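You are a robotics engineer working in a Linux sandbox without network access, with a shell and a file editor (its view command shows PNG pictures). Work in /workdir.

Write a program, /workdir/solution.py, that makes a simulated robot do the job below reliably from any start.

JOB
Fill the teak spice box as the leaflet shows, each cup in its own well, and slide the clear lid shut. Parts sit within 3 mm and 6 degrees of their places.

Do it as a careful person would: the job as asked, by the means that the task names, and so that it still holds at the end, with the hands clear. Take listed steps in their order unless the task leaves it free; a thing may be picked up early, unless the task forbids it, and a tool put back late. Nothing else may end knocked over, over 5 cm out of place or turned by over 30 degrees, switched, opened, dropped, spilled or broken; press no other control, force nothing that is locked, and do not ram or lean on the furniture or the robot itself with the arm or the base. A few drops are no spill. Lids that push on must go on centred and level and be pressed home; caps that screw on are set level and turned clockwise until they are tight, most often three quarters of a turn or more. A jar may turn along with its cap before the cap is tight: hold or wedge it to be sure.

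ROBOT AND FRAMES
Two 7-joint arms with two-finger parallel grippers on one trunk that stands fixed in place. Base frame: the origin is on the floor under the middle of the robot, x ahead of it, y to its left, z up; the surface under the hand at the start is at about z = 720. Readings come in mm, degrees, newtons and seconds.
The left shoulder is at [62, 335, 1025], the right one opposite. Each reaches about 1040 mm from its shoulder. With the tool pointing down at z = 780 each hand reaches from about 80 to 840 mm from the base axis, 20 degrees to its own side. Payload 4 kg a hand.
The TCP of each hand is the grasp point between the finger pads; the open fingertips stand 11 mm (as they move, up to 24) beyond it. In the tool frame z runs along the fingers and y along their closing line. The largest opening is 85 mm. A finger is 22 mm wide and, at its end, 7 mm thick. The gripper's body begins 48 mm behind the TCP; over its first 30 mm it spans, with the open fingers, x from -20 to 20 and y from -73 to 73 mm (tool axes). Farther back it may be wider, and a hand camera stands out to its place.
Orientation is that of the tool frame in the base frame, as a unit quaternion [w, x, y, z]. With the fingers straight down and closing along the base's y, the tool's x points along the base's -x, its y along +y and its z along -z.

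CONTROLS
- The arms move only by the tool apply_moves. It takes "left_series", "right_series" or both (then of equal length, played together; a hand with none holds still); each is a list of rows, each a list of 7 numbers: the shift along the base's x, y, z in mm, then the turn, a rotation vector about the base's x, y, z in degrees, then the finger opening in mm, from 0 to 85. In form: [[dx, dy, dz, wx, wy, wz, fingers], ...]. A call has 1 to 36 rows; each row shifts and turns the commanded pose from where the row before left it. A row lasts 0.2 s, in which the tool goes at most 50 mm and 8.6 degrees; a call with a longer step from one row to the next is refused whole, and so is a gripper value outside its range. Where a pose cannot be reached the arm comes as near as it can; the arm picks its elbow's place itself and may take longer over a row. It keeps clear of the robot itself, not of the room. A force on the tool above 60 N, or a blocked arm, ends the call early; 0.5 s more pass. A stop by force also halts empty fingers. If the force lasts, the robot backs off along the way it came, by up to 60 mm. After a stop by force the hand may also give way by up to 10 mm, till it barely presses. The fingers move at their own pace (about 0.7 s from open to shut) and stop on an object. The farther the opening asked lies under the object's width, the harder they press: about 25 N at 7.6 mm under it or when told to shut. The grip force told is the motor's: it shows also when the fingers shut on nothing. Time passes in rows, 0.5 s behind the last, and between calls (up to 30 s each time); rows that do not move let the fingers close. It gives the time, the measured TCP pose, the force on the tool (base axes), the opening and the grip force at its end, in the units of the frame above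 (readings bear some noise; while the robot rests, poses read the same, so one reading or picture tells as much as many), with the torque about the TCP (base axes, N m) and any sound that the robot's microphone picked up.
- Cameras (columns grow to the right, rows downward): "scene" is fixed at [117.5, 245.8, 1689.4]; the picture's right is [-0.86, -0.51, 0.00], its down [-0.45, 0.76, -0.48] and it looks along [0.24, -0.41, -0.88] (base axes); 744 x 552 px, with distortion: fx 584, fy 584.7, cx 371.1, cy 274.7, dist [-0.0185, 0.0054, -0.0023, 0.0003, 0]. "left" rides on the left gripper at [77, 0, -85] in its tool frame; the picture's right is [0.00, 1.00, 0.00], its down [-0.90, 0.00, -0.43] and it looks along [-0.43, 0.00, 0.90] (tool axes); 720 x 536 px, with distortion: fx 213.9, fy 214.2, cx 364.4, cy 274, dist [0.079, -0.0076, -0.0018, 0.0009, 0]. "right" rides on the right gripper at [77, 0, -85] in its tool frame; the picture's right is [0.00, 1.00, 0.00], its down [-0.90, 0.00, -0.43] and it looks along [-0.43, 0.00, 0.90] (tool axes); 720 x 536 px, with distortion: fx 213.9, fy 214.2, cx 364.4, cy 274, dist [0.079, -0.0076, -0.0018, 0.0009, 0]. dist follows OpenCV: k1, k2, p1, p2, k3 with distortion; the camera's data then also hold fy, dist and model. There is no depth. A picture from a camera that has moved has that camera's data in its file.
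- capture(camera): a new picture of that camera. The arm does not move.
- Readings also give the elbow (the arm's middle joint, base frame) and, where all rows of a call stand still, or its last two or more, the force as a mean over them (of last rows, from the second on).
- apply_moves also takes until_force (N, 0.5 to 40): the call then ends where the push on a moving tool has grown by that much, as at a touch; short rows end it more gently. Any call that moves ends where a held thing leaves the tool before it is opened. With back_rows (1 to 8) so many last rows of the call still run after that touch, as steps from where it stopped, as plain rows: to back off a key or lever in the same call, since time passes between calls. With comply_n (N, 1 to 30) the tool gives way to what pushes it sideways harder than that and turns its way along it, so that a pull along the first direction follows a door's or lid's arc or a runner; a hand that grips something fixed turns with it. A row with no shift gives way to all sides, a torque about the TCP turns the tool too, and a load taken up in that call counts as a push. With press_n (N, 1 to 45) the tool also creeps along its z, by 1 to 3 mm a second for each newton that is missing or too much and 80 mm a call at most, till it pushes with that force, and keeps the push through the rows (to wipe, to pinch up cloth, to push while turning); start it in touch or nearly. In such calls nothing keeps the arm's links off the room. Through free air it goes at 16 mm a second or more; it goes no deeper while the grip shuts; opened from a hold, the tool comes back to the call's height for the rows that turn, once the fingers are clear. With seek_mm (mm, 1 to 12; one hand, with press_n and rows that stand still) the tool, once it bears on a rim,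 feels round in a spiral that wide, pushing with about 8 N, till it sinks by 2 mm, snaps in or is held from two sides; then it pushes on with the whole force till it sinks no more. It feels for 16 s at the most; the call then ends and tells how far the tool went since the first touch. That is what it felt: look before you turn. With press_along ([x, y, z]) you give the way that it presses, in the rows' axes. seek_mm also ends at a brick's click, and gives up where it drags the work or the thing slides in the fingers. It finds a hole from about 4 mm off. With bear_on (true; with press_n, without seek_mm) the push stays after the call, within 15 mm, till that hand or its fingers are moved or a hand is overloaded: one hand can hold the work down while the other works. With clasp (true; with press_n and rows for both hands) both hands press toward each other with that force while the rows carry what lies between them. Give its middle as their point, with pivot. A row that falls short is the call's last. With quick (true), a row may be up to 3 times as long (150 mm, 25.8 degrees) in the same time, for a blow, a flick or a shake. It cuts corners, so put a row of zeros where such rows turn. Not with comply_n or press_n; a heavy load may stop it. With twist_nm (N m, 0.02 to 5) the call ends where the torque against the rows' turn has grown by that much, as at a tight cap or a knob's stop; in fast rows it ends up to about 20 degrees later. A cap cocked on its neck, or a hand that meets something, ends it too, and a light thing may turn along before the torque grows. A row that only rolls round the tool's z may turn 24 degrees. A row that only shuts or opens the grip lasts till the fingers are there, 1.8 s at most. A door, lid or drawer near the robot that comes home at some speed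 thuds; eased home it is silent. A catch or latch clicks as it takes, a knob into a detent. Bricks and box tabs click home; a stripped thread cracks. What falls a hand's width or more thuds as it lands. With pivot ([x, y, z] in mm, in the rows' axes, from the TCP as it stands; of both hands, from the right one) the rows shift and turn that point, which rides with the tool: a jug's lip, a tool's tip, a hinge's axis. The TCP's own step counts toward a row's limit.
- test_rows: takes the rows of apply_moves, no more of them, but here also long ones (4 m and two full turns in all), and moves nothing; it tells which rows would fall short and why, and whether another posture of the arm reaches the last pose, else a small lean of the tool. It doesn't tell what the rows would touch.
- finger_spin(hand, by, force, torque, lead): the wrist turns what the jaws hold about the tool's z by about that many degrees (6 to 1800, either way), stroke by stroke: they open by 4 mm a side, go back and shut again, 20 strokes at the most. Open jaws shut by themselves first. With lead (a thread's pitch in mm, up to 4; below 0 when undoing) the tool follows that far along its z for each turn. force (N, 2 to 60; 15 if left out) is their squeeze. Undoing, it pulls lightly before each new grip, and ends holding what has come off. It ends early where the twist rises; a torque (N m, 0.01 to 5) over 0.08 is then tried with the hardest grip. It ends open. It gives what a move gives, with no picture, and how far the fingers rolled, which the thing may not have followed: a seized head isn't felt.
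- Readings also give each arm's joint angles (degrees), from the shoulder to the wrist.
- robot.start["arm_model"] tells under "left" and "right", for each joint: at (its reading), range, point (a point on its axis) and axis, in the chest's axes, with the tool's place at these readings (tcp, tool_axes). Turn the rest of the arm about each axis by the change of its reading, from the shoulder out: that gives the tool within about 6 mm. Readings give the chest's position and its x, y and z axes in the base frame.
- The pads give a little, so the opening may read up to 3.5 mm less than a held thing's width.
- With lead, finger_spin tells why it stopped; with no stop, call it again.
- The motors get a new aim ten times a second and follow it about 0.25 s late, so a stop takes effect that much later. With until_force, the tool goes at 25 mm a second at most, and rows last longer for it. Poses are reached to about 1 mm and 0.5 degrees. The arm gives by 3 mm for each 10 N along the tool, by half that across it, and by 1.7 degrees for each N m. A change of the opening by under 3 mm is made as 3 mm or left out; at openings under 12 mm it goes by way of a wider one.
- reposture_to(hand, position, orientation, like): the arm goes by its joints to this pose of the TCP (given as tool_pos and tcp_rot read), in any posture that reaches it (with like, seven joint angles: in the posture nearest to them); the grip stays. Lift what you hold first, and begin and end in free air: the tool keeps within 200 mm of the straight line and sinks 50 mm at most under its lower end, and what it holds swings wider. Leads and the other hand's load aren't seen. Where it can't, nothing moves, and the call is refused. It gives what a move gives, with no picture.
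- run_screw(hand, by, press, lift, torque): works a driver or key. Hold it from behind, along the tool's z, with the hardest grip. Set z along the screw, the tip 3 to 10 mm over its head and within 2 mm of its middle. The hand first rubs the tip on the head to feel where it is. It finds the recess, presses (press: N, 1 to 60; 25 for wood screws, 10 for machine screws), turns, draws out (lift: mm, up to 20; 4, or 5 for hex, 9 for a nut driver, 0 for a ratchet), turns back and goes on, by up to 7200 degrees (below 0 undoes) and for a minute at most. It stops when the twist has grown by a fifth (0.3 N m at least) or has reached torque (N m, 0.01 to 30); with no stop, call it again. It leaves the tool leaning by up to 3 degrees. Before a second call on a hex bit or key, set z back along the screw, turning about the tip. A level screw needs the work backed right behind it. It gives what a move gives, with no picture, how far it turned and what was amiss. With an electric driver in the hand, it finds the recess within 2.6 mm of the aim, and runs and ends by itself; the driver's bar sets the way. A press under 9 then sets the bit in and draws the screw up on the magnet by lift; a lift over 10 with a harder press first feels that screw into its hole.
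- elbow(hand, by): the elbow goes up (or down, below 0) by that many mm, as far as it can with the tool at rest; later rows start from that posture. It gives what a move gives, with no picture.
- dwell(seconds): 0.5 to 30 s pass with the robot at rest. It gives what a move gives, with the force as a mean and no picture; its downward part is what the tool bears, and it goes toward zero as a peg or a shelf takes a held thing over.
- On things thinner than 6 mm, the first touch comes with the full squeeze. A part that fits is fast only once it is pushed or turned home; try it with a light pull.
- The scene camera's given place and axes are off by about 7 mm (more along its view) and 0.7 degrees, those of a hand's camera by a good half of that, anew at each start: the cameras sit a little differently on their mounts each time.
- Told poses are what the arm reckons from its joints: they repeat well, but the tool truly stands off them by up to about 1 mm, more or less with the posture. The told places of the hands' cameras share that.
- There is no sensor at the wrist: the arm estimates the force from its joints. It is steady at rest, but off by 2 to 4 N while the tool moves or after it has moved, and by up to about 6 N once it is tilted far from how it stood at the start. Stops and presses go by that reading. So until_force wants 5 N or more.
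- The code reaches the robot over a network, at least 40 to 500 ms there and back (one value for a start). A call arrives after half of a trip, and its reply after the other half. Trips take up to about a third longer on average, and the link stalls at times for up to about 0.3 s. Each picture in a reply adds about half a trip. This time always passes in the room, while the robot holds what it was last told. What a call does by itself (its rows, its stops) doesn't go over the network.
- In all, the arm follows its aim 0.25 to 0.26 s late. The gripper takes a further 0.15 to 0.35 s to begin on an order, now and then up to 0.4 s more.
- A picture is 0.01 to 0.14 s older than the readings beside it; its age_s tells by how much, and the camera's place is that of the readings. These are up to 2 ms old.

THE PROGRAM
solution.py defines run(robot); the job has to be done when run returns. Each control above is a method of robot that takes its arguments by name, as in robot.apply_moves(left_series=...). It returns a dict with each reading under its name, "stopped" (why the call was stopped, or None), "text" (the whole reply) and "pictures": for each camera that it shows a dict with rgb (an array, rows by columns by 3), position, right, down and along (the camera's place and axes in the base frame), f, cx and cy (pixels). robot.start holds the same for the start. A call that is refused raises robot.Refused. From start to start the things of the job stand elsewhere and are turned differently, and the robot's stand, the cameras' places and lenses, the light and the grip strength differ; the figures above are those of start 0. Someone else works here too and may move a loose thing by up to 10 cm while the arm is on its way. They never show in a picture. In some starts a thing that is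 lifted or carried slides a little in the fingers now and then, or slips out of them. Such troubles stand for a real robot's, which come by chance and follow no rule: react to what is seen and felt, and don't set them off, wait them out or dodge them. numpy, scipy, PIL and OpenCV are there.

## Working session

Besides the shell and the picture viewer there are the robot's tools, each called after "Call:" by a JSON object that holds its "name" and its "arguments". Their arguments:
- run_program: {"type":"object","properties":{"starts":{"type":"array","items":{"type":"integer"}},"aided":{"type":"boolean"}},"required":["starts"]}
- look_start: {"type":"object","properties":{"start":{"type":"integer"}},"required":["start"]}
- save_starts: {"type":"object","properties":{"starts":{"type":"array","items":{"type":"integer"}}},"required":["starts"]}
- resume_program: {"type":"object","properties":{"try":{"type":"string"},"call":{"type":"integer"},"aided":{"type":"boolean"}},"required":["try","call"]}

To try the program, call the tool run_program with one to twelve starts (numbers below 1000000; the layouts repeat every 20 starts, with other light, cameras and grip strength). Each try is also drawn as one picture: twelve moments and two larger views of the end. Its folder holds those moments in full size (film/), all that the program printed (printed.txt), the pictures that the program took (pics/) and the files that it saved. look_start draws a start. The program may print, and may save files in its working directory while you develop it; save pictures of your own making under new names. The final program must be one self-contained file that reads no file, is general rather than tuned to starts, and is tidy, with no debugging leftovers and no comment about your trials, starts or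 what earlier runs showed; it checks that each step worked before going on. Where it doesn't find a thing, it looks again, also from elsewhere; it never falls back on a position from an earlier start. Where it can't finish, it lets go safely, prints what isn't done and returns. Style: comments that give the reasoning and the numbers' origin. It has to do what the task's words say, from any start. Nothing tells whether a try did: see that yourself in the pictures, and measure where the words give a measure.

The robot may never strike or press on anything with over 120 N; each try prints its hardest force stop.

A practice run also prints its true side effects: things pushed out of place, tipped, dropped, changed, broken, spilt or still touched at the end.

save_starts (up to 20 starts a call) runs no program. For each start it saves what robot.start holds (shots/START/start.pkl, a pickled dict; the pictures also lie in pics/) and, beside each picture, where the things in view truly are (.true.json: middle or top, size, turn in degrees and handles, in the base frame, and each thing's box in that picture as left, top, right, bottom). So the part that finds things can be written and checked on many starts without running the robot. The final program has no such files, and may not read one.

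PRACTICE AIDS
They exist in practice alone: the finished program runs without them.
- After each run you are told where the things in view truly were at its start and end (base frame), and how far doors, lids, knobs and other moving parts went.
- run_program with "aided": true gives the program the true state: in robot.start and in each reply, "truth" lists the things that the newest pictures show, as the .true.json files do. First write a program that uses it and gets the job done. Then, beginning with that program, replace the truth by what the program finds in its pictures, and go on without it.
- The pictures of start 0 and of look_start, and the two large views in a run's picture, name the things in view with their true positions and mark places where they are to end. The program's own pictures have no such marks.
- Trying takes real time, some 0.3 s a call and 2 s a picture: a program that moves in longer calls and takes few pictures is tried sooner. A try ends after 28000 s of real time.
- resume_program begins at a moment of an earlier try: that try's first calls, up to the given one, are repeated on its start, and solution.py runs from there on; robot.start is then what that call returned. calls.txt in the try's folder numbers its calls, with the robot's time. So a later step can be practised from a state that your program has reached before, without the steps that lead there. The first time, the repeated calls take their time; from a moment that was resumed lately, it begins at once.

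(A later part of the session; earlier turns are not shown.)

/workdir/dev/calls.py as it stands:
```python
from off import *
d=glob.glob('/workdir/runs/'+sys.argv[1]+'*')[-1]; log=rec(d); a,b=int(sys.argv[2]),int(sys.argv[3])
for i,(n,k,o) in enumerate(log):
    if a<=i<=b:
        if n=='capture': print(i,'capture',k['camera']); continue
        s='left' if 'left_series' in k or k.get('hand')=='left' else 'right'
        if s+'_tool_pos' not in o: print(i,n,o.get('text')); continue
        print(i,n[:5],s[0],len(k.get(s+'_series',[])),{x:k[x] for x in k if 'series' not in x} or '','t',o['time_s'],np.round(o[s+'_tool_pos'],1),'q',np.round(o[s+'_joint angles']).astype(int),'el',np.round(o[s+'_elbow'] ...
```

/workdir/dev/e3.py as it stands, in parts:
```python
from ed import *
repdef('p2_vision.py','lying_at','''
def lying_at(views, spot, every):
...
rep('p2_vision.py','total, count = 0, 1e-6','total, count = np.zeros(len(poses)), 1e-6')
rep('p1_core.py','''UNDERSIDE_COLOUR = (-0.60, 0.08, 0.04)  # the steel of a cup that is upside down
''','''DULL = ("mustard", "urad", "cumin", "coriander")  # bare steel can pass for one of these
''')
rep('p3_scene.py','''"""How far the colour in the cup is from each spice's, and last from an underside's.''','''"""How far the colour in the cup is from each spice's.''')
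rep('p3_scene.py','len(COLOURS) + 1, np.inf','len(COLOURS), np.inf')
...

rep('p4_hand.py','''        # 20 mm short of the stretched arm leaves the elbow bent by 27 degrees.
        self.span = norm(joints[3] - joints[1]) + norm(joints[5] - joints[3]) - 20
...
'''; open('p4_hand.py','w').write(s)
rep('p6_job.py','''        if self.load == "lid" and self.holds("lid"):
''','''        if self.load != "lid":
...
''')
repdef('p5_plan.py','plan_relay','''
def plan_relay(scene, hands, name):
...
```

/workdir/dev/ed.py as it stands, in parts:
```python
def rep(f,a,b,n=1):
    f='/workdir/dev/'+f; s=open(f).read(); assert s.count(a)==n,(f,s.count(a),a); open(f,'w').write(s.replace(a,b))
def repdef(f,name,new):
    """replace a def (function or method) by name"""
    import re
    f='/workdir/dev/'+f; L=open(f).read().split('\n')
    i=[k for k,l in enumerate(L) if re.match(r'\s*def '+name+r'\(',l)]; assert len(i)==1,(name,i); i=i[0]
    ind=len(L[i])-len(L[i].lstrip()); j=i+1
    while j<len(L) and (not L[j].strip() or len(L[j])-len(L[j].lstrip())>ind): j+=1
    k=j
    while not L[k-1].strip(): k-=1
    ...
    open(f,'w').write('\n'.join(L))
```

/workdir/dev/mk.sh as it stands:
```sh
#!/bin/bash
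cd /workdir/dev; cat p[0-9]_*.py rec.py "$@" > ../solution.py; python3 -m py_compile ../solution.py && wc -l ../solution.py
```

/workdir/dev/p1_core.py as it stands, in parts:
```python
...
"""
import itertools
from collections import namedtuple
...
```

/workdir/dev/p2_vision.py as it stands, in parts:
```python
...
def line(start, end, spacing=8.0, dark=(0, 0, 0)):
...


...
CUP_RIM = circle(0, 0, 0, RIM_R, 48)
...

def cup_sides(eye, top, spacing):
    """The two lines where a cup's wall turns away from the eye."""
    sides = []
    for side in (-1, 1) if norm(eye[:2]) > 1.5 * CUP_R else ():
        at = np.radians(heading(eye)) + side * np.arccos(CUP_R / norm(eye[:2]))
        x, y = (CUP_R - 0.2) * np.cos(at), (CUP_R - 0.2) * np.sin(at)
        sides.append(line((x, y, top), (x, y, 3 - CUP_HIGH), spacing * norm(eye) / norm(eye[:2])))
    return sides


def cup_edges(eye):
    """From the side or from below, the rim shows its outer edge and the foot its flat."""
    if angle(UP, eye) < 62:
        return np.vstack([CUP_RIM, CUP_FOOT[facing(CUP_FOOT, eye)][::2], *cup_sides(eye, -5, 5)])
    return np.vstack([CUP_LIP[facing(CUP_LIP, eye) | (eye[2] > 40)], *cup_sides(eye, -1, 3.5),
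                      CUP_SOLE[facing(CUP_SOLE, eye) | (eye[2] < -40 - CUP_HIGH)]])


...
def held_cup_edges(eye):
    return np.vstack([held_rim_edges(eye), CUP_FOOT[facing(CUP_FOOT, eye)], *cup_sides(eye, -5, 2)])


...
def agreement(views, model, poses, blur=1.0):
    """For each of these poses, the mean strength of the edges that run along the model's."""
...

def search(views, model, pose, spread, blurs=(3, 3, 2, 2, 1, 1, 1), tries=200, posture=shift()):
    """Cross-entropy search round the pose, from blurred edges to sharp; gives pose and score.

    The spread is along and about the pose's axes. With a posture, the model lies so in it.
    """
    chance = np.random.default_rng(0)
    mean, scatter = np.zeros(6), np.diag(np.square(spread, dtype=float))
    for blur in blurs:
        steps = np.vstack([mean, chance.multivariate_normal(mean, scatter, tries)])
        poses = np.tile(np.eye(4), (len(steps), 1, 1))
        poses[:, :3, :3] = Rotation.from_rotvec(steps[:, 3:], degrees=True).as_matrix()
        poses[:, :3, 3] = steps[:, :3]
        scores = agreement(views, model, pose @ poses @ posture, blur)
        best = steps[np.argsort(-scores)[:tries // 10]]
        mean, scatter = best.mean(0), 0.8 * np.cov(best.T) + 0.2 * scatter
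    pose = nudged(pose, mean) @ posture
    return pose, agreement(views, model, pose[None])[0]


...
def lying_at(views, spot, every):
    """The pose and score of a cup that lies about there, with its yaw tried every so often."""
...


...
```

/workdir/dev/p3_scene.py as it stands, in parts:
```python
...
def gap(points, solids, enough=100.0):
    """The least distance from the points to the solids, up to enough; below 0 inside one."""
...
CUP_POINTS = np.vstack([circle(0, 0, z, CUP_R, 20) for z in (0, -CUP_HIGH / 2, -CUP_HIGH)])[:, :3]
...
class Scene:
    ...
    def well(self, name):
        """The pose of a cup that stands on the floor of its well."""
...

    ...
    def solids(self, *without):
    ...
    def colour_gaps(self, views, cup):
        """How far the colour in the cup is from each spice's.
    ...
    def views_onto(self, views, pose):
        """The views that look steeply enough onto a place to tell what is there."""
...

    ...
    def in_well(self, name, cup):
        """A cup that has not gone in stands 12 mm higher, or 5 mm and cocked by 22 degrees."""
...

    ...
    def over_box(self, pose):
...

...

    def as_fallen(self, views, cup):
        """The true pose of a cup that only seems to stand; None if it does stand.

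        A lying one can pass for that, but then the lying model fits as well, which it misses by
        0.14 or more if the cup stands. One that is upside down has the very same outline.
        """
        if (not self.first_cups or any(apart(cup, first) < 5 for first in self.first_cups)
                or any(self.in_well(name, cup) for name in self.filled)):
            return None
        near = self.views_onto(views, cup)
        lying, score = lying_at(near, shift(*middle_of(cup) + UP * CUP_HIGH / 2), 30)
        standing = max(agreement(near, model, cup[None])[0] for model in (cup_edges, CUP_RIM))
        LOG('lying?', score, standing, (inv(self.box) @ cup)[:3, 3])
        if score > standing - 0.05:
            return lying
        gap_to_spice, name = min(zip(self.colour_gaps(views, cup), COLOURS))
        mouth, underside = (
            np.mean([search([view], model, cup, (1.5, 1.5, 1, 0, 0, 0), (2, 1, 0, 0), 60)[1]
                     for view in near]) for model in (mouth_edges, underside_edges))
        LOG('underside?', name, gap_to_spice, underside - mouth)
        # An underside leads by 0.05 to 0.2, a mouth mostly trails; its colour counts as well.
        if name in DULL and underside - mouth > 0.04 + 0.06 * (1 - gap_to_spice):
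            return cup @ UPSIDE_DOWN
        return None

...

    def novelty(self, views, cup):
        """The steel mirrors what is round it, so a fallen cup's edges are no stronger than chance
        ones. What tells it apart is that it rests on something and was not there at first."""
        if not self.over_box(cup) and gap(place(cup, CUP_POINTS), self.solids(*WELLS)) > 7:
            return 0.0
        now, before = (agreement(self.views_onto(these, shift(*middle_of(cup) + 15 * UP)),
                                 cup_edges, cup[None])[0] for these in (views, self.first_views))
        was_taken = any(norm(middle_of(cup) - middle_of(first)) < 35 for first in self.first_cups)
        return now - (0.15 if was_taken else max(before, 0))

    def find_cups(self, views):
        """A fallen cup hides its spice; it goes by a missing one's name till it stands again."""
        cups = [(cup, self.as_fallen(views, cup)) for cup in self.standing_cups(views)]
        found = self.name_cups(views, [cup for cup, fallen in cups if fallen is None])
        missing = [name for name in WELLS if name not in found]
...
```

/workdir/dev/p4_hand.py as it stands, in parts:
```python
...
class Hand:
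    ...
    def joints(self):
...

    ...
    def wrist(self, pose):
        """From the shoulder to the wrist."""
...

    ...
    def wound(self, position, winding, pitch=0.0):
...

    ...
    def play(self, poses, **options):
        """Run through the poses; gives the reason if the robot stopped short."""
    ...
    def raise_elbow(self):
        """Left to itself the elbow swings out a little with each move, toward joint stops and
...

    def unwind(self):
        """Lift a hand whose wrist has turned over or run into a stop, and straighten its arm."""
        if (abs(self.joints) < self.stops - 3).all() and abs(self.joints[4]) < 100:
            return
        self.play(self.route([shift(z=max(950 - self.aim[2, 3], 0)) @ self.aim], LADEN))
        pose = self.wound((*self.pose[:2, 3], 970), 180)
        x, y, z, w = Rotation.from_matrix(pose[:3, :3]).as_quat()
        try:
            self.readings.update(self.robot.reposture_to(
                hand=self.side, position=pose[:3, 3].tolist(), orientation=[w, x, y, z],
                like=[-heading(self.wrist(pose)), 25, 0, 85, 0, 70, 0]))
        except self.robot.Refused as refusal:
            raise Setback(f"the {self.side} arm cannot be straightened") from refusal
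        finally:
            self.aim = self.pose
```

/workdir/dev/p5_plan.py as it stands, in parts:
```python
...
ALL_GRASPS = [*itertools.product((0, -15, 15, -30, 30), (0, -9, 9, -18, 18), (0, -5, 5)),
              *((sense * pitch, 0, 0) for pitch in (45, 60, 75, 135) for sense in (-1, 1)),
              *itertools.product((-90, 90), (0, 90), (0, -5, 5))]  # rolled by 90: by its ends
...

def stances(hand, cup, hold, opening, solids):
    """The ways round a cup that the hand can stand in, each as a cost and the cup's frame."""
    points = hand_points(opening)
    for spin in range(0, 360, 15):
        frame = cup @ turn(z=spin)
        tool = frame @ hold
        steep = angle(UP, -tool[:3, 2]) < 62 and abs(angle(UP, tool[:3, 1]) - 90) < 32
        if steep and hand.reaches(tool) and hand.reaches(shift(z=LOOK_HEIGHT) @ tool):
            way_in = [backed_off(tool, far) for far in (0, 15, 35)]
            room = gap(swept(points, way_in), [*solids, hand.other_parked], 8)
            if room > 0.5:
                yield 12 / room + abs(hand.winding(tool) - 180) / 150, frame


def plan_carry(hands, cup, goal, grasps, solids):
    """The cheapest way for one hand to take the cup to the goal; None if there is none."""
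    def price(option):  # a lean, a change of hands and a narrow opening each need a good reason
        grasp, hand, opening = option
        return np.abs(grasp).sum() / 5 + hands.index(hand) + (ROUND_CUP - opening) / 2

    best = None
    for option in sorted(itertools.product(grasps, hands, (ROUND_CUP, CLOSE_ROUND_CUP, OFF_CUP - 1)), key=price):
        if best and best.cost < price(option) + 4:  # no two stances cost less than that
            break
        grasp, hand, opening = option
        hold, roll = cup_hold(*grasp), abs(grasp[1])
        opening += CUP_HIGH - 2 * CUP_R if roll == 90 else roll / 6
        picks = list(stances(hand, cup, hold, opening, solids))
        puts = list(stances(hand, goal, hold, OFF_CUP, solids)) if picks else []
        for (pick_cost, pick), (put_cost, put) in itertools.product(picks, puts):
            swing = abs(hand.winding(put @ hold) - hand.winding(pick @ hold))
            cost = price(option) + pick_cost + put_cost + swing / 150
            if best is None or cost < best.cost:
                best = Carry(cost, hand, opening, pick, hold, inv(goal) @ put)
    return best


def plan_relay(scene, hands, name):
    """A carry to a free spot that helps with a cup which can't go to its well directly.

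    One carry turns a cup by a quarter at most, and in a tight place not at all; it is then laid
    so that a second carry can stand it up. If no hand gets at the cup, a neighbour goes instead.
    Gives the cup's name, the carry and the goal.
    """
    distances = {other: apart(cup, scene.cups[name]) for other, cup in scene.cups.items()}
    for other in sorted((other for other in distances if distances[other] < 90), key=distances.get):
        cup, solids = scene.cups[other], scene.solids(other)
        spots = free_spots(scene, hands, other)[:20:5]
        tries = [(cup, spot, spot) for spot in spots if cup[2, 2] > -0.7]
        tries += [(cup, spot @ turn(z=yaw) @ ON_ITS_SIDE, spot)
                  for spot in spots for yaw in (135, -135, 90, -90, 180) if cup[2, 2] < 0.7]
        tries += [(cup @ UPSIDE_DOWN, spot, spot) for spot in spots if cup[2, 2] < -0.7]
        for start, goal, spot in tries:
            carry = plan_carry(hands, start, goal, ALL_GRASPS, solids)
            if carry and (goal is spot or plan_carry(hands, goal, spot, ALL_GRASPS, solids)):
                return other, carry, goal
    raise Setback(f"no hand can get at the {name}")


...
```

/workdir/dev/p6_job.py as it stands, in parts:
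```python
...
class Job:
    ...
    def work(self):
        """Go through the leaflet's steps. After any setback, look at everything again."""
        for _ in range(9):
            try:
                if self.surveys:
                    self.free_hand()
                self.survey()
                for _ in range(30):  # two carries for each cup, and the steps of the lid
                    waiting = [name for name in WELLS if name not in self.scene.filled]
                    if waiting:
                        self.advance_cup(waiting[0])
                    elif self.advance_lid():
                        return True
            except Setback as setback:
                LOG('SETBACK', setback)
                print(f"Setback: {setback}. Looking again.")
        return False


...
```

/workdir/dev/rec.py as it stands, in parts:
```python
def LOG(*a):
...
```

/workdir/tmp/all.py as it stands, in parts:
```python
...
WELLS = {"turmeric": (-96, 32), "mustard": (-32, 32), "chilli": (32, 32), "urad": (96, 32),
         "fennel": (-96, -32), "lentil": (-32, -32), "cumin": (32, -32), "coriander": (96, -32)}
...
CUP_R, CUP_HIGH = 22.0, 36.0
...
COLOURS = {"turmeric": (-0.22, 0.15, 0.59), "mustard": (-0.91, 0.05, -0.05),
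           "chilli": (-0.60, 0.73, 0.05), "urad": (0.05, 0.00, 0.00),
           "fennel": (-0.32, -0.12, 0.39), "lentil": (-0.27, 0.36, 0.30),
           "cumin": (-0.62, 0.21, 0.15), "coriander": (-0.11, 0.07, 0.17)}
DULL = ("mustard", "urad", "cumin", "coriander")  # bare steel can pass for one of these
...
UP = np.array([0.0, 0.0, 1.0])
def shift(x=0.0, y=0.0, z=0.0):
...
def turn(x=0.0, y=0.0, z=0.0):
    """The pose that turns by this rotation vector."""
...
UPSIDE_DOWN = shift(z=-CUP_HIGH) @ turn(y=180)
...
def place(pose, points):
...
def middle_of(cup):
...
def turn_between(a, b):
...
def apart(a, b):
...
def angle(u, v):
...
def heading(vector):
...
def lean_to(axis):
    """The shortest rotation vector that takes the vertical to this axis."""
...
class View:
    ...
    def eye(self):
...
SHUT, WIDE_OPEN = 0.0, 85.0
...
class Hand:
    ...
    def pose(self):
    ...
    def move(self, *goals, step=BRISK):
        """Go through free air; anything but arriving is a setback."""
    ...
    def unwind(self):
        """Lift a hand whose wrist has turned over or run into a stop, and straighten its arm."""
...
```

```bash
cd /workdir/dev; cat > e4.py <<'E'
from ed import *
repdef('p3_scene.py','novelty','''
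    def novelty(self, views, cup):
        """The steel mirrors what is round it, so a fallen cup's edges are no stronger than chance
        ones. But it rests on something, shows both ends and sides, and was not there at first."""
        now, before = (self.views_onto(these, shift(*middle_of(cup) + 15 * UP))
                       for these in (views, self.first_views))
        rests = self.over_box(cup) or gap(place(cup, CUP_POINTS), self.solids(*WELLS)) < 7
        has_sides = cup[2, 2] < -0.85 or score_of(now, cup_sides, cup) > 0.3
        if len(now) < 2 or not rests or not has_sides:
            return 0.0
        was_taken = any(norm(middle_of(cup) - middle_of(first)) < 35 for first in self.first_cups)
        at_first = 0.15 if was_taken else np.clip(score_of(before, cup_edges, cup), 0, 0.25)
        return score_of(now, cup_edges, cup) - at_first
''')
repdef('p2_vision.py','cup_sides','''
def cup_sides(eye, top=-1, spacing=3.5):
    """The two lines where a cup's wall turns away from the eye."""
    sides = [np.empty((0, 9))]
    for side in (-1, 1) if norm(eye[:2]) > 1.5 * CUP_R else ():
        at = np.radians(heading(eye)) + side * np.arccos(CUP_R / norm(eye[:2]))
        x, y = (CUP_R - 0.2) * np.cos(at), (CUP_R - 0.2) * np.sin(at)
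        sides.append(line((x, y, top), (x, y, 3 - CUP_HIGH), spacing * norm(eye) / norm(eye[:2])))
    return np.vstack(sides)
''')
rep('p2_vision.py','*cup_sides(eye, -5, 5)','cup_sides(eye, -5, 5)')
rep('p2_vision.py','*cup_sides(eye, -1, 3.5)','cup_sides(eye)')
rep('p2_vision.py','*cup_sides(eye, -5, 2)','cup_sides(eye, -5, 2)')
rep('p2_vision.py','''def search(views,''','''def score_of(views, model, pose):
    return agreement(views, model, pose[None])[0]


def search(views,''')
import re
for f in('p2_vision.py','p3_scene.py','p6_job.py'):
    s=open(f).read()
    s=re.sub(r'(?<!return )agreement\(([^,]+), (\w+), (\w+)\[None\]\)\[0\]',r'score_of(\1, \2, \3)',s); open(f,'w').write(s)
repdef('p3_scene.py','as_fallen','''
    def as_fallen(self, views, cup):
        """The true pose of a cup that only seems to stand; None if it does stand.

        A lying one can pass for that, but then the lying model fits as well, which it misses by
        0.14 or more if the cup stands. One that is upside down has the very same outline.
        """
        gap_to_spice, spice = min(zip(self.colour_gaps(views, cup), COLOURS))
        untouched = not self.first_cups or any(apart(cup, first) < 5 for first in self.first_cups)
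        near = self.views_onto(views, cup)
        if untouched or spice not in DULL or any(self.in_well(name, cup) for name in self.filled):
            return None
        lying, score = lying_at(near, shift(*middle_of(cup) + UP * CUP_HIGH / 2), 30)
        LOG('lying?', score, max(score_of(near, model, cup) for model in (cup_edges, CUP_RIM)), (inv(self.box) @ cup)[:3, 3])
        if score > max(score_of(near, model, cup) for model in (cup_edges, CUP_RIM)) - 0.05:
            return lying if abs(lying[2, 2]) < 0.7 else None
        mouth, underside = (
            np.mean([search([view], model, cup, (1.5, 1.5, 1, 0, 0, 0), (2, 1, 0, 0), 60)[1]
                     for view in near]) for model in (mouth_edges, underside_edges))
        LOG('underside?', spice, gap_to_spice, underside - mouth)
        # On an underside its own model leads by 0.05 to 0.2; a poor colour counts as well.
        return cup @ UPSIDE_DOWN if underside - mouth + 0.06 * gap_to_spice > 0.1 else None
''')
rep('p3_scene.py','''        if score > max(score_of(near, model, cup) for model in (cup_edges, CUP_RIM)) - 0.05:
            return lying if abs(lying[2, 2]) < 0.7 else None
''','''        standing = max(score_of(near, model, cup) for model in (cup_edges, CUP_RIM))
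        if score > standing - 0.05 and abs(lying[2, 2]) < 0.7:
            return lying
''')
E
python3 e4.py; grep -n "agreement(" p*.py | cut -c1-120; (python3 replay.py 012_start25 014_start42 > ../tmp/o1.txt 2>&1 &  (python3 replay.py 014_start47; python3 t35.py 012_start25 012_start27) > ../tmp/o2.txt 2>&1; wait); cat ../tmp/o1.txt ../tmp/o2.txt | cut -d'|' -f1 | cut -c1-130
```

```text
p2_vision.py:195:def agreement(views, model, poses, blur=1.0):
p2_vision.py:210:    return agreement(views, model, pose[None])[0]
p2_vision.py:225:        scores = agreement(views, model, pose @ poses @ posture, blur)
p2_vision.py:321:    cup = slid[agreement([view], held_rim_edges, slid, 2).argmax()]
012_start25 29 [] 15s 
012_start25 131 [('tur', 180), ('mus', 180), ('chi', 90), ('ura', 90), ('len', 90)] 24s 
014_start42 31 [] 15s 
014_start42 142 [('fen', 90)] 22s 
014_start42 183 [('fen', 90)] 19s 
014_start42 323 [('cor', 180)] 17s 
014_start42 385 [('cor', 180)] 17s 
014_start42 414 [('cor', 180)] 17s 
014_start42 457 [('cor', 180)] 19s 
014_start42 746 [('cor', 180)] 19s 
014_start42 788 [('cor', 180)] 19s 
014_start47 27 [] 15s 
014_start47 68 [] 9s 
014_start47 109 [('mus', 114)] WRONG mustard/mustard e=1 69/114 20s 
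014_start47 156 [('mus', 112)] 20s 
014_start47 200 [('mus', 90)] 20s 
014_start47 236 [('mus', 90)] 19s 
25 turmeric [-33. -30.  28.] [-1. -0. -0.]
   -> turmeric left 24 58.0 [ 0. 90.  0.] 0.0 [290. -78. 742.] [-0. -1.  0.] 13 s
   -> turmeric left 15 58.0 [ 0. 45.  0.] 0.0 [290. -80. 756.] [0. 0. 1.] 1 s
25 mustard [-98. 150.   9.] [ 0.  0. -1.]
   -> mustard right 36 58.0 [   0. -135.    0.] 0.0 [290. -58. 742.] [-0. -1.  0.] 21 s
   -> mustard left 15 58.0 [ 0. 45.  0.] 0.0 [290. -60. 756.] [0. 0. 1.] 1 s
25 chilli [-134.  176.    9.] [ 0.  0. -1.]
   -> chilli left 32 58.0 [   0. -135.    0.] 0.0 [290.  18. 742.] [-0.  1.  0.] 23 s
   -> chilli right 16 58.0 [ 0. 45.  0.] 0.0 [290.  20. 756.] [0. 0. 1.] 1 s
25 urad [32. 28. 30.] [-1. -0. -0.]
   -> urad left 27 58.0 [ 0. 90.  0.] 0.0 [ 290. -158.  742.] [-0. -1.  0.] 14 s
   -> urad left 20 58.0 [ 0. 60.  0.] 0.0 [ 290. -160.  756.] [0. 0. 1.] 1 s
25 lentil [99. 30. 31.] [-1. -0. -0.]
   -> lentil left 48 40.0 [ 0. 90.  0.] 1.0 [ 290. -182.  742.] [-0.  1.  0.] 17 s
   -> lentil right 15 59.5 [ -8. -30.   0.] -0.0 [ 290. -180.  756.] [0. 0. 1.] 1 s
27 turmeric [-36. -30.  28.] [-1.  -0.1 -0. ]
   -> turmeric left 24 58.0 [ 0. 90.  0.] 0.0 [ 290. -158.  742.] [-0. -1.  0.] 14 s
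   -> turmeric left 22 58.0 [ 0. 60.  0.] 0.0 [ 290. -160.  756.] [0. 0. 1.] 1 s
27 mustard [-34.  26.  33.] [-0.3  0.  -0.9]
   -> mustard left 34 58.0 [  0. 135.   0.] 0.0 [ 308. -160.  742.] [ 1. -0.  0.] 8 s
   -> mustard left 16 58.0 [ 0. 60.  0.] 0.0 [ 290. -180.  756.] [0. 0. 1.] 1 s
27 chilli [ 28. 183.  10.] [ 0. -0. -1.]
   -> chilli right 41 58.0 [   0. -135.    0.] 0.0 [590. -82. 742.] [-0.  1.  0.] 5 s
   -> chilli left 17 61.0 [ 16. -30.   0.] 0.0 [590. -80. 756.] [0. 0. 1.] 1 s
27 urad [91. 30. 33.] [ 0.9 -0.  -0.4]
   -> urad right 41 48.0 [ 0. 90.  0.] 0.0 [ 308. -180.  742.] [ 1. -0.  0.] 28 s
   -> urad left 17 58.0 [ 0. 60.  0.] 0.0 [ 290. -200.  756.] [0. 0. 1.] 1 s
27 lentil [-127.  191.   14.] [ 0.3 -0.9  0. ]
   -> lentil right 41 58.0 [  0. -45.   0.] 0.0 [570.  60. 756.] [0. 0. 1.] 2 s
```

```bash
cd /workdir/dev; python3 - <<'E'
from ed import *
rep('p5_plan.py','def stances(hand, cup, hold, opening, solids):','def stances(hand, cup, hold, opening, solids, least=0.5):')
rep('p5_plan.py','''            if room > 0.5:
                yield 12 / room +''','''            if room > least:
                yield 12 / (room - least + 0.5) +''')
rep('p5_plan.py','def plan_carry(hands, cup, goal, grasps, solids):','def plan_carry(hands, cup, goal, grasps, solids, least=0.5):')
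rep('p5_plan.py','picks = list(stances(hand, cup, hold, opening, solids))','picks = list(stances(hand, cup, hold, opening, solids, least))')
rep('p5_plan.py','''    for other in sorted((other for other in distances if distances[other] < 90), key=distances.get):
''','''    nearby = sorted((other for other in distances if distances[other] < 90), key=distances.get)
    for least, other in itertools.product((0.5, -1.3), nearby):
''')
rep('p5_plan.py','carry = plan_carry(hands, start, goal, ALL_GRASPS, solids)','carry = plan_carry(hands, start, goal, ALL_GRASPS, solids, least)')
rep('p5_plan.py','''a neighbour goes instead.
    Gives the cup's''','''a neighbour goes instead,
    and at the last a finger may rub on what is beside it. Gives the cup's''')
rep('p6_job.py','for _ in range(9):\n            try','for _ in range(10):\n            try')
E
cat > x_unw.py <<'E'

def _run(robot):
    job = Job(robot); h = job.left; h.grip = SHUT
    print(h.joints); h.unwind(); print(h.joints, h.pose[:3, 3], h.opening)
    h.move(shift(z=-30) @ h.aim); print(h.joints, h.pose[:3, 3])
E
./mk.sh x_unw.py; sed -n 415,421p ../runs/014_start45/calls.txt | cut -c1-150
```

```text
1743 ../solution.py
415 944.0 s apply_moves
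416 945.7 s apply_moves
417 951.2 s apply_moves
418 952.1 s apply_moves
419 953.0 s apply_moves
420 953.8 s apply_moves
421 954.7 s apply_moves
```

Call:
{"name": "resume_program", "arguments": {"try": "014_start45", "call": 418, "aided": true}}

```text
start 45: the program crashed; ended at 953 s after 2 calls; force stops 0; side effects: spice urad is still touched; picture: runs/015_start45/film.png
truly, at the start (base frame, mm): teak spice box middle [449.0, -90.0, 759.0], turned -89.0 degrees; turmeric cup middle [285.0, 95.0, 738.0], turned 23.0 degrees; mustard cup middle [439.0, 187.0, 747.0], turned 18.0 degrees; chilli cup middle [283.0, 202.0, 738.0], turned 49.0 degrees; urad cup middle [570.0, -103.0, 744.0], turned 8.0 degrees; fennel cup middle [371.0, 256.0, 747.0], turned -89.0 degrees; lentil cup middle [272.0, -77.0, 738.0], turned -171.0 degrees; cumin cup middle [516.0, 183.0, 747.0], turned -89.0 degrees; coriander cup middle [443.0, 257.0, 747.0], turned -89.0 degrees; clear sliding lid middle [380.0, -417.0, 747.0], turned 70.0 degrees; spice box board middle [449.0, -125.0, 728.0], turned -89.0 degrees; spice box leaflet middle [781.0, -264.0, 853.0], turned -96.0 degrees
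truly, at the end (base frame, mm): teak spice box middle [449.0, -90.0, 759.0], turned -89.0 degrees; turmeric cup middle [291.0, -202.0, 738.0], turned 147.0 degrees; mustard cup middle [481.0, -57.0, 755.0], turned 4.0 degrees; chilli cup middle [481.0, -121.0, 755.0], turned 5.0 degrees; urad cup middle [390.0, 165.0, 771.0], turned -91.0 degrees; fennel cup middle [483.0, -186.0, 755.0], turned -102.0 degrees; lentil cup middle [272.0, -77.0, 738.0], turned -171.0 degrees; cumin cup middle [516.0, 183.0, 747.0], turned -89.0 degrees; coriander cup middle [478.0, 6.0, 755.0], turned -103.0 degrees; clear sliding lid middle [380.0, -417.0, 747.0], turned 70.0 degrees; spice box board middle [449.0, -125.0, 728.0], turned -89.0 degrees; small teal t-shirt middle [488.0, -907.0, 755.0], its own corners (two of the hem, then the upper outer ends) [[414.0, -905.0, 722.0], [479.0, -900.0, 721.0], [544.0, -995.0, 721.0], [429.0, -824.0, 721.0]], the middle of its top edge [579.0, -925.0, 722.0], 21% lying open
[  38.1   76.1   77.4  131.9   91.7 -113.6 -175.1]
Traceback (most recent call last):
  File "solution.py", line 1113, in unwind
    self.readings.update(self.robot.reposture_to(
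                         ~~~~~~~~~~~~~~~~~~~~~~~^
  File "solution.py", line 1729, in f
    out = getattr(s.r, name)(**k); s.log.append((name, k, s.pack(out))); return out
Refused: it found no way there; nothing moved

The above exception was the direct cause of the following exception:

Traceback (most recent call last):
  File "solution.py", line 1736, in run
    try: _run(r)
         ~~~~^^^
  File "solution.py", line 1742, in _run
    print(h.joints); h.unwind(); print(h.joints, h.pose[:3, 3], h.opening)
                     ~~~~~~~~^^
  File "solution.py", line 1117, in unwind
    raise Setback(f"the {self.side} arm cannot be straightened") from refusal
<run_path>.Setback: the left arm cannot be straightened
```

```bash
cd /workdir/dev; python3 - <<'E'
from ed import *
repdef('p4_hand.py','unwind','''
    def unwind(self):
        """Ease an arm off its joint stops: elbow up, and the tool up, upright and rolled back."""
        for _ in range(5):
            if (abs(self.joints) < self.stops - 4).all() and abs(self.joints[2]) < 60:
                return
            self.raise_elbow()
            self.aim = self.pose
            position, upright = self.aim[:3, 3], turn(*-0.4 * lean_to(-self.aim[:3, 2]))
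            roll = turn(z=0.2 * self.roll_sense * self.joints[6])
            goal = shift(*position + 40 * UP) @ upright @ shift(*-position) @ self.aim @ roll
            way = np.append((goal - self.aim)[:3, 3], turn_between(self.aim, goal))
            self.play([shift(*position + step[:3]) @ turn(*step[3:]) @ shift(*-position) @ self.aim
                       for step in np.linspace(0, way, 9)[1:]])
            self.aim = self.pose
            LOG('unwind', self.joints, self.pose[:3, 3], angle(UP, -self.pose[:3, 2]))
''')
E
./mk.sh x_unw.py
```

```text
1743 ../solution.py
```

Call:
{"name": "resume_program", "arguments": {"try": "014_start45", "call": 418, "aided": true}}

```text
start 45: the program ran to its end; ended at 961 s after 5 calls; force stops 0; side effects: none; picture: runs/016_start45/film.png
truly, at the start (base frame, mm): teak spice box middle [449.0, -90.0, 759.0], turned -89.0 degrees; turmeric cup middle [285.0, 95.0, 738.0], turned 23.0 degrees; mustard cup middle [439.0, 187.0, 747.0], turned 18.0 degrees; chilli cup middle [283.0, 202.0, 738.0], turned 49.0 degrees; urad cup middle [570.0, -103.0, 744.0], turned 8.0 degrees; fennel cup middle [371.0, 256.0, 747.0], turned -89.0 degrees; lentil cup middle [272.0, -77.0, 738.0], turned -171.0 degrees; cumin cup middle [516.0, 183.0, 747.0], turned -89.0 degrees; coriander cup middle [443.0, 257.0, 747.0], turned -89.0 degrees; clear sliding lid middle [380.0, -417.0, 747.0], turned 70.0 degrees; spice box board middle [449.0, -125.0, 728.0], turned -89.0 degrees; spice box leaflet middle [781.0, -264.0, 853.0], turned -96.0 degrees
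truly, at the end (base frame, mm): teak spice box middle [449.0, -90.0, 759.0], turned -89.0 degrees; turmeric cup middle [291.0, -202.0, 738.0], turned 147.0 degrees; mustard cup middle [481.0, -57.0, 755.0], turned 4.0 degrees; chilli cup middle [481.0, -121.0, 755.0], turned 5.0 degrees; urad cup middle [398.0, 156.0, 751.0], turned -102.0 degrees; fennel cup middle [483.0, -186.0, 755.0], turned -102.0 degrees; lentil cup middle [272.0, -77.0, 738.0], turned -171.0 degrees; cumin cup middle [516.0, 183.0, 747.0], turned -89.0 degrees; coriander cup middle [478.0, 6.0, 755.0], turned -103.0 degrees; clear sliding lid middle [380.0, -417.0, 747.0], turned 70.0 degrees; spice box board middle [449.0, -125.0, 728.0], turned -89.0 degrees; small teal t-shirt middle [488.0, -907.0, 755.0], its own corners (two of the hem, then the upper outer ends) [[414.0, -905.0, 722.0], [479.0, -900.0, 721.0], [544.0, -995.0, 721.0], [429.0, -824.0, 721.0]], the middle of its top edge [579.0, -925.0, 722.0], 21% lying open
[  38.1   76.1   77.4  131.9   91.7 -113.6 -175.1]
[  40.5   25.6   39.1  125.3  129.3  -45.  -169.7] [389.1 173.6 855.6] 0.0
[  37.5   30.    35.9  126.6  122.9  -42.1 -162.8] [389.9 173.9 825.3]
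```

```bash
cat /workdir/runs/016*/log.txt
```

```text
[2] unwind [  49.2   59.2   78.6  129.9  100.3  -90.8 -165. ] [389.4 173.6 815.1] 29.31
[4] unwind [  40.5   25.6   39.1  125.3  129.3  -45.  -169.7] [389.1 173.6 855.6] 17.49
```

```bash
cd /workdir/dev; python3 - <<'E'
from ed import *
repdef('p4_hand.py','unwind','''
    def unwind(self):
        """Ease an arm off its joint stops: elbow up, and the tool up, upright and rolled back.
        A wrist that has turned over on the way is then set right in free air."""
        if (abs(self.joints) < self.stops - 4).all() and abs(self.joints[4]) < 100:
            return
        for _ in range(5):
            self.raise_elbow()
            start = self.aim = self.pose
            lean, roll = lean_to(-start[:3, 2]), self.roll_sense * self.joints[6]
            rise = np.clip(1000 - start[2, 3], 0, 45) * UP
            self.play([shift(*start[:3, 3] + share * rise) @ turn(*-0.4 * share * lean)
                       @ shift(*-start[:3, 3]) @ start @ turn(z=0.2 * share * roll)
                       for share in np.arange(1, 9) / 8])
            LOG('unwind', self.joints, self.pose[:3, 3], angle(UP, -self.pose[:3, 2]))
        if abs(self.joints[4]) > 90:
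            pose = self.wound(self.pose[:3, 3], 180)
            x, y, z, w = Rotation.from_matrix(pose[:3, :3]).as_quat()
            self.attempt(self.robot.reposture_to, position=pose[:3, 3].tolist(),
                         orientation=[w, x, y, z],
                         like=[-heading(self.wrist(pose)), 20, 0, 100, 0, 60, 0])
        self.aim = self.pose
''')
repdef('p4_hand.py','raise_elbow','''
    def attempt(self, control, **arguments):
        """A change of posture; the robot refuses it where it finds no way, and stays as it is."""
        with contextlib.suppress(self.robot.Refused):
            self.readings.update(control(hand=self.side, **arguments))

    def raise_elbow(self):
        """Left to itself the elbow swings out a little with each move, toward joint stops and
        walls. The third joint tells by how much."""
        if abs(self.joints[2]) > 30:
            self.attempt(self.robot.elbow, by=200)
''')
rep('p1_core.py','import itertools','import contextlib\nimport itertools')
E
./mk.sh x_unw.py
```

```text
1752 ../solution.py
```

Call:
{"name": "resume_program", "arguments": {"try": "014_start45", "call": 418}}

```text
start 45: the program ran to its end; ended at 973 s after 12 calls; force stops 0; side effects: spice urad is still touched; picture: runs/017_start45/film.png
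truly, at the start (base frame, mm): teak spice box middle [449.0, -90.0, 759.0], turned -89.0 degrees; turmeric cup middle [285.0, 95.0, 738.0], turned 23.0 degrees; mustard cup middle [439.0, 187.0, 747.0], turned 18.0 degrees; chilli cup middle [283.0, 202.0, 738.0], turned 49.0 degrees; urad cup middle [570.0, -103.0, 744.0], turned 8.0 degrees; fennel cup middle [371.0, 256.0, 747.0], turned -89.0 degrees; lentil cup middle [272.0, -77.0, 738.0], turned -171.0 degrees; cumin cup middle [516.0, 183.0, 747.0], turned -89.0 degrees; coriander cup middle [443.0, 257.0, 747.0], turned -89.0 degrees; clear sliding lid middle [380.0, -417.0, 747.0], turned 70.0 degrees; spice box board middle [449.0, -125.0, 728.0], turned -89.0 degrees; spice box leaflet middle [781.0, -264.0, 853.0], turned -96.0 degrees
truly, at the end (base frame, mm): teak spice box middle [449.0, -90.0, 759.0], turned -89.0 degrees; turmeric cup middle [291.0, -202.0, 738.0], turned 147.0 degrees; mustard cup middle [481.0, -57.0, 755.0], turned 4.0 degrees; chilli cup middle [481.0, -121.0, 755.0], turned 5.0 degrees; urad cup middle [391.0, 167.0, 951.0], turned 101.0 degrees; fennel cup middle [483.0, -186.0, 755.0], turned -102.0 degrees; lentil cup middle [272.0, -77.0, 738.0], turned -171.0 degrees; cumin cup middle [516.0, 183.0, 747.0], turned -89.0 degrees; coriander cup middle [478.0, 6.0, 755.0], turned -103.0 degrees; clear sliding lid middle [380.0, -417.0, 747.0], turned 70.0 degrees; spice box board middle [449.0, -125.0, 728.0], turned -89.0 degrees; small teal t-shirt middle [488.0, -907.0, 755.0], its own corners (two of the hem, then the upper outer ends) [[414.0, -905.0, 722.0], [479.0, -900.0, 721.0], [544.0, -995.0, 721.0], [429.0, -824.0, 721.0]], the middle of its top edge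 [579.0, -925.0, 722.0], 21% lying open
[  38.1   76.1   77.4  131.9   91.7 -113.6 -175.1]
[  35.4    9.6   14.8  105.3  174.   -64.2 -118.5] [389.8 173.4 999.7] 35.8
[  35.1   11.5   14.8  108.9  173.2  -58.6 -117.4] [390.2 173.8 969.9]
```

```bash
cat /workdir/runs/017*/log.txt; cd /workdir/dev; python3 calls.py 017_start45 1 4 | cut -c1-200; ./mk.sh x_sab.py
```

```text
[2] unwind [  55.1   56.9   83.3  129.8  102.8  -87.8 -162.2] [389.1 173.1 830.1] 25.03
[4] unwind [  44.2   22.4   40.6  123.5  136.3  -45.5 -169.8] [389.7 172.5 875.5] 15.34
[6] unwind [  50.4   16.8   40.   117.3  154.7  -50.2 -157.3] [389.2 172.8 919.4] 8.82
[8] unwind [  36.4   11.3   18.2  110.7  169.7  -56.8 -141.4] [388.8 172.9 964.8] 5.54
[9] unwind [  35.4    9.6   14.8  105.3  174.   -64.2 -118.5] [389.8 173.4 999.7] 3.24
[10] resync [-1.3 -0.4  0. ] [0. 0. 0.]
1 elbow l 0 {'hand': 'left', 'by': 200} t 953.3 [388.8 173.4 785.1] q [  36   70   72  132   93 -106 -175] el [ 387  102 1159] F [-3.6 -2.2 -2.3] op 35.8 
2 apply l 8  t 955.6 [389.1 173.1 830.1] q [  55   57   83  130  103  -88 -162] el [ 273   45 1249] F [-2.2 -1.5 -4.4] op 35.8 
3 elbow l 0 {'hand': 'left', 'by': 200} t 958.2 [389.3 172.9 830.4] q [  30   31   34  129  115  -47 -176] el [ 252  228 1385] F [-2.4 -0.8 -2.9] op 35.8 
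4 apply l 8  t 960.5 [389.7 172.5 875.5] q [  44   22   41  124  136  -46 -170] el [ 183  220 1412] F [-2.3 -0.7 -2.1] op 35.8 
1768 ../solution.py
```

Call:
{"name": "run_program", "arguments": {"starts": [60,63,66,69,75], "aided": true}}

```text
start 60: the program ran to its end; ended at 965 s after 462 calls; force stops 0; side effects: none; picture: runs/018_start60/film.png
truly, at the start (base frame, mm): teak spice box middle [398.0, -269.0, 759.0], turned -96.0 degrees; turmeric cup middle [265.0, -192.0, 738.0], turned -154.0 degrees; mustard cup middle [364.0, 64.0, 747.0], turned 5.0 degrees; chilli cup middle [425.0, 2.0, 747.0], turned -96.0 degrees; urad cup middle [580.0, -120.0, 738.0], turned 60.0 degrees; fennel cup middle [289.0, 91.0, 738.0], turned -129.0 degrees; lentil cup middle [270.0, -32.0, 738.0], turned -105.0 degrees; cumin cup middle [496.0, -5.0, 747.0], turned -96.0 degrees; coriander cup middle [456.0, 94.0, 747.0], turned -149.0 degrees; clear sliding lid middle [405.0, -573.0, 749.0], turned 27.0 degrees; spice box board middle [395.0, -304.0, 728.0], turned -96.0 degrees; spice box leaflet middle [729.0, -337.0, 853.0], turned -104.0 degrees
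truly, at the end (base frame, mm): teak spice box middle [398.0, -269.0, 759.0], turned -96.0 degrees; turmeric cup middle [439.0, -177.0, 755.0], turned -160.0 degrees; mustard cup middle [433.0, -240.0, 755.0], turned -138.0 degrees; chilli cup middle [427.0, -303.0, 755.0], turned -116.0 degrees; urad cup middle [420.0, -367.0, 755.0], turned 69.0 degrees; fennel cup middle [376.0, -169.0, 755.0], turned -150.0 degrees; lentil cup middle [370.0, -234.0, 755.0], turned -141.0 degrees; cumin cup middle [364.0, -298.0, 755.0], turned 14.0 degrees; coriander cup middle [356.0, -361.0, 755.0], turned 70.0 degrees; clear sliding lid middle [405.0, -573.0, 749.0], turned 27.0 degrees; spice box board middle [395.0, -304.0, 728.0], turned -96.0 degrees; spice box leaflet middle [729.0, -337.0, 853.0], turned -104.0 degrees
Setback: TEST drop mustard. Looking again.
Setback: TEST drop cumin. Looking again.
Setback: the urad is not in its well. Looking again.
All eight cups are in their wells and the lid is shut.

start 63: the program ran to its end; ended at 1209 s after 500 calls; force stops 0; side effects: none; picture: runs/018_start63/film.png
truly, at the start (base frame, mm): teak spice box middle [451.0, -159.0, 759.0], turned -85.0 degrees; turmeric cup middle [395.0, 50.0, 747.0], turned 62.0 degrees; mustard cup middle [508.0, 230.0, 745.0], turned -74.0 degrees; chilli cup middle [501.0, 110.0, 747.0], turned -27.0 degrees; urad cup middle [608.0, -17.0, 738.0], turned 142.0 degrees; fennel cup middle [374.0, 195.0, 747.0], turned -103.0 degrees; lentil cup middle [283.0, -60.0, 738.0], turned -177.0 degrees; cumin cup middle [268.0, 201.0, 738.0], turned 162.0 degrees; coriander cup middle [428.0, 134.0, 747.0], turned 2.0 degrees; clear sliding lid middle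 [543.0, -459.0, 748.0], turned -42.0 degrees; spice box board middle [454.0, -194.0, 728.0], turned -85.0 degrees; spice box leaflet middle [790.0, -31.0, 853.0], turned -87.0 degrees
truly, at the end (base frame, mm): teak spice box middle [451.0, -159.0, 759.0], turned -85.0 degrees; turmeric cup middle [476.0, -61.0, 755.0], turned 52.0 degrees; mustard cup middle [480.0, -125.0, 755.0], turned -115.0 degrees; chilli cup middle [486.0, -189.0, 755.0], turned -37.0 degrees; urad cup middle [302.0, -201.0, 742.0], turned 0.0 degrees; fennel cup middle [374.0, 195.0, 747.0], turned -103.0 degrees; lentil cup middle [283.0, -59.0, 738.0], turned -177.0 degrees; cumin cup middle [268.0, 201.0, 738.0], turned 162.0 degrees; coriander cup middle [428.0, 134.0, 747.0], turned 2.0 degrees; clear sliding lid middle [543.0, -459.0, 748.0], turned -42.0 degrees
Setback: TEST drop urad. Looking again.
Setback: a finger met something on its way down. Looking again.
Setback: a finger met something on its way down. Looking again.
Setback: the cup is not where it was. Looking again.
Setback: a finger met something on its way down. Looking again.
Setback: a finger met something on its way down. Looking again.
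Setback: the cup is not where it was. Looking again.
Setback: a finger met something on its way down. Looking again.
Setback: a finger met something on its way down. Looking again.
Setback: the cup is not where it was. Looking again.
Not done. Cups not in their wells: urad, fennel, lentil, cumin, coriander.

start 66: the program ran to its end; ended at 666 s after 342 calls; force stops 0; side effects: none; picture: runs/018_start66/film.png
truly, at the start (base frame, mm): teak spice box middle [391.0, -200.0, 759.0], turned -93.0 degrees; turmeric cup middle [302.0, 14.0, 747.0], turned -21.0 degrees; mustard cup middle [471.0, 180.0, 745.0], turned 167.0 degrees; chilli cup middle [403.0, 72.0, 747.0], turned -93.0 degrees; urad cup middle [528.0, -304.0, 738.0], turned -1.0 degrees; fennel cup middle [300.0, 89.0, 747.0], turned -33.0 degrees; lentil cup middle [221.0, -123.0, 738.0], turned -166.0 degrees; cumin cup middle [470.0, 92.0, 747.0], turned 59.0 degrees; coriander cup middle [392.0, 135.0, 747.0], turned -169.0 degrees; clear sliding lid middle [326.0, -488.0, 746.0], turned -9.0 degrees; spice box board middle [389.0, -235.0, 728.0], turned -93.0 degrees; spice box leaflet middle [746.0, -221.0, 853.0], turned -91.0 degrees
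truly, at the end (base frame, mm): teak spice box middle [391.0, -200.0, 759.0], turned -93.0 degrees; turmeric cup middle [428.0, -105.0, 755.0], turned -39.0 degrees; mustard cup middle [423.0, -170.0, 755.0], turned 136.0 degrees; chilli cup middle [421.0, -232.0, 755.0], turned -98.0 degrees; urad cup middle [419.0, -297.0, 755.0], turned 72.0 degrees; fennel cup middle [364.0, -102.0, 755.0], turned -50.0 degrees; lentil cup middle [361.0, -167.0, 755.0], turned -140.0 degrees; cumin cup middle [358.0, -231.0, 755.0], turned 27.0 degrees; coriander cup middle [354.0, -295.0, 755.0], turned 160.0 degrees; clear sliding lid middle [326.0, -488.0, 746.0], turned -9.0 degrees; spice box board middle [389.0, -235.0, 728.0], turned -93.0 degrees
Setback: TEST drop urad. Looking again.
Setback: TEST drop lentil. Looking again.
Setback: the cup is not where it was. Looking again.
All eight cups are in their wells and the lid is shut.

start 69: the program ran to its end; ended at 1285 s after 605 calls; force stops 0; side effects: none; picture: runs/018_start69/film.png
truly, at the start (base frame, mm): teak spice box middle [458.0, -133.0, 759.0], turned -85.0 degrees; turmeric cup middle [319.0, -3.0, 743.0], turned 138.0 degrees; mustard cup middle [444.0, 211.0, 747.0], turned 109.0 degrees; chilli cup middle [509.0, 154.0, 747.0], turned 90.0 degrees; urad cup middle [610.0, 107.0, 738.0], turned -129.0 degrees; fennel cup middle [341.0, 97.0, 747.0], turned -94.0 degrees; lentil cup middle [439.0, 47.0, 747.0], turned -70.0 degrees; cumin cup middle [510.0, 258.0, 745.0], turned 5.0 degrees; coriander cup middle [284.0, 181.0, 738.0], turned 152.0 degrees; clear sliding lid middle [558.0, -440.0, 748.0], turned 128.0 degrees; spice box board middle [461.0, -168.0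, 728.0], turned -85.0 degrees; spice box leaflet middle [782.0, -158.0, 853.0], turned -84.0 degrees
truly, at the end (base frame, mm): teak spice box middle [458.0, -133.0, 759.0], turned -85.0 degrees; turmeric cup middle [482.0, -33.0, 755.0], turned 114.0 degrees; mustard cup middle [488.0, -99.0, 755.0], turned 99.0 degrees; chilli cup middle [492.0, -162.0, 755.0], turned 66.0 degrees; urad cup middle [498.0, -226.0, 755.0], turned 140.0 degrees; fennel cup middle [418.0, -39.0, 755.0], turned -104.0 degrees; lentil cup middle [423.0, -104.0, 755.0], turned -19.0 degrees; cumin cup middle [430.0, -167.0, 755.0], turned -28.0 degrees; coriander cup middle [435.0, -231.0, 755.0], turned 131.0 degrees; clear sliding lid middle [559.0, -440.0, 748.0], turned 128.0 degrees; small teal t-shirt middle [551.0, -923.0, 755.0], its own corners (two of the hem, then the upper outer ends) [[476.0, -926.0, 722.0], [541.0, -916.0, 721.0], [612.0, -1007.0, 721.0], [486.0, -844.0, 721.0]], the middle of its top edge [642.0, -935.0, 722.0], 21% lying open
Setback: TEST drop urad. Looking again.
Setback: the left hand has no free way. Looking again.
Setback: the left hand has no free way. Looking again.
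Setback: the left hand has no free way. Looking again.
Setback: the right hand did not arrive: stopped in row 13 (right hand): the held thing left the tool; the commanded pose is now the measured one. Looking again.
Setback: the cup is not where it was. Looking again.
Setback: the cup is not where it was. Looking again.
Setback: TEST drop cumin. Looking again.
Setback: the urad is not in its well. Looking again.
All eight cups are in their wells and the lid is shut.

start 75: the program ran to its end; ended at 927 s after 408 calls; force stops 0; side effects: none; picture: runs/018_start75/film.png
truly, at the start (base frame, mm): teak spice box middle [432.0, -143.0, 759.0], turned 139.0 degrees; turmeric cup middle [262.0, 70.0, 738.0], turned -43.0 degrees; mustard cup middle [514.0, 196.0, 747.0], turned -6.0 degrees; chilli cup middle [401.0, 239.0, 745.0], turned 77.0 degrees; urad cup middle [509.0, 60.0, 747.0], turned -85.0 degrees; fennel cup middle [259.0, 176.0, 738.0], turned 85.0 degrees; lentil cup middle [437.0, 55.0, 747.0], turned -85.0 degrees; cumin cup middle [503.0, 135.0, 747.0], turned -85.0 degrees; coriander cup middle [368.0, 142.0, 747.0], turned -175.0 degrees; clear sliding lid middle [498.0, -447.0, 745.0], turned 0.0 degrees; spice box board middle [456.0, -177.0, 728.0], turned -85.0 degrees; spice box leaflet middle [786.0, -127.0, 853.0], turned -92.0 degrees
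truly, at the end (base frame, mm): teak spice box middle [432.0, -143.0, 759.0], turned 139.0 degrees; turmeric cup middle [483.0, -231.0, 755.0], turned -99.0 degrees; mustard cup middle [435.0, -189.0, 755.0], turned -47.0 degrees; chilli cup middle [387.0, -146.0, 755.0], turned 8.0 degrees; urad cup middle [339.0, -104.0, 755.0], turned -127.0 degrees; fennel cup middle [526.0, -182.0, 755.0], turned 29.0 degrees; lentil cup middle [477.0, -141.0, 755.0], turned -97.0 degrees; cumin cup middle [428.0, -98.0, 755.0], turned -121.0 degrees; coriander cup middle [380.0, -56.0, 755.0], turned -47.0 degrees; clear sliding lid middle [498.0, -447.0, 745.0], turned 0.0 degrees
Setback: TEST drop cumin. Looking again.
Setback: the left hand did not arrive: stopped in row 4 (left hand): the held thing left the tool; the commanded pose is now the measured one. Looking again.
Setback: the right hand did not arrive: stopped in row 5 (right hand): the held thing left the tool; the commanded pose is now the measured one. Looking again.
Setback: TEST drop coriander. Looking again.
All eight cups are in their wells and the lid is shut.
```

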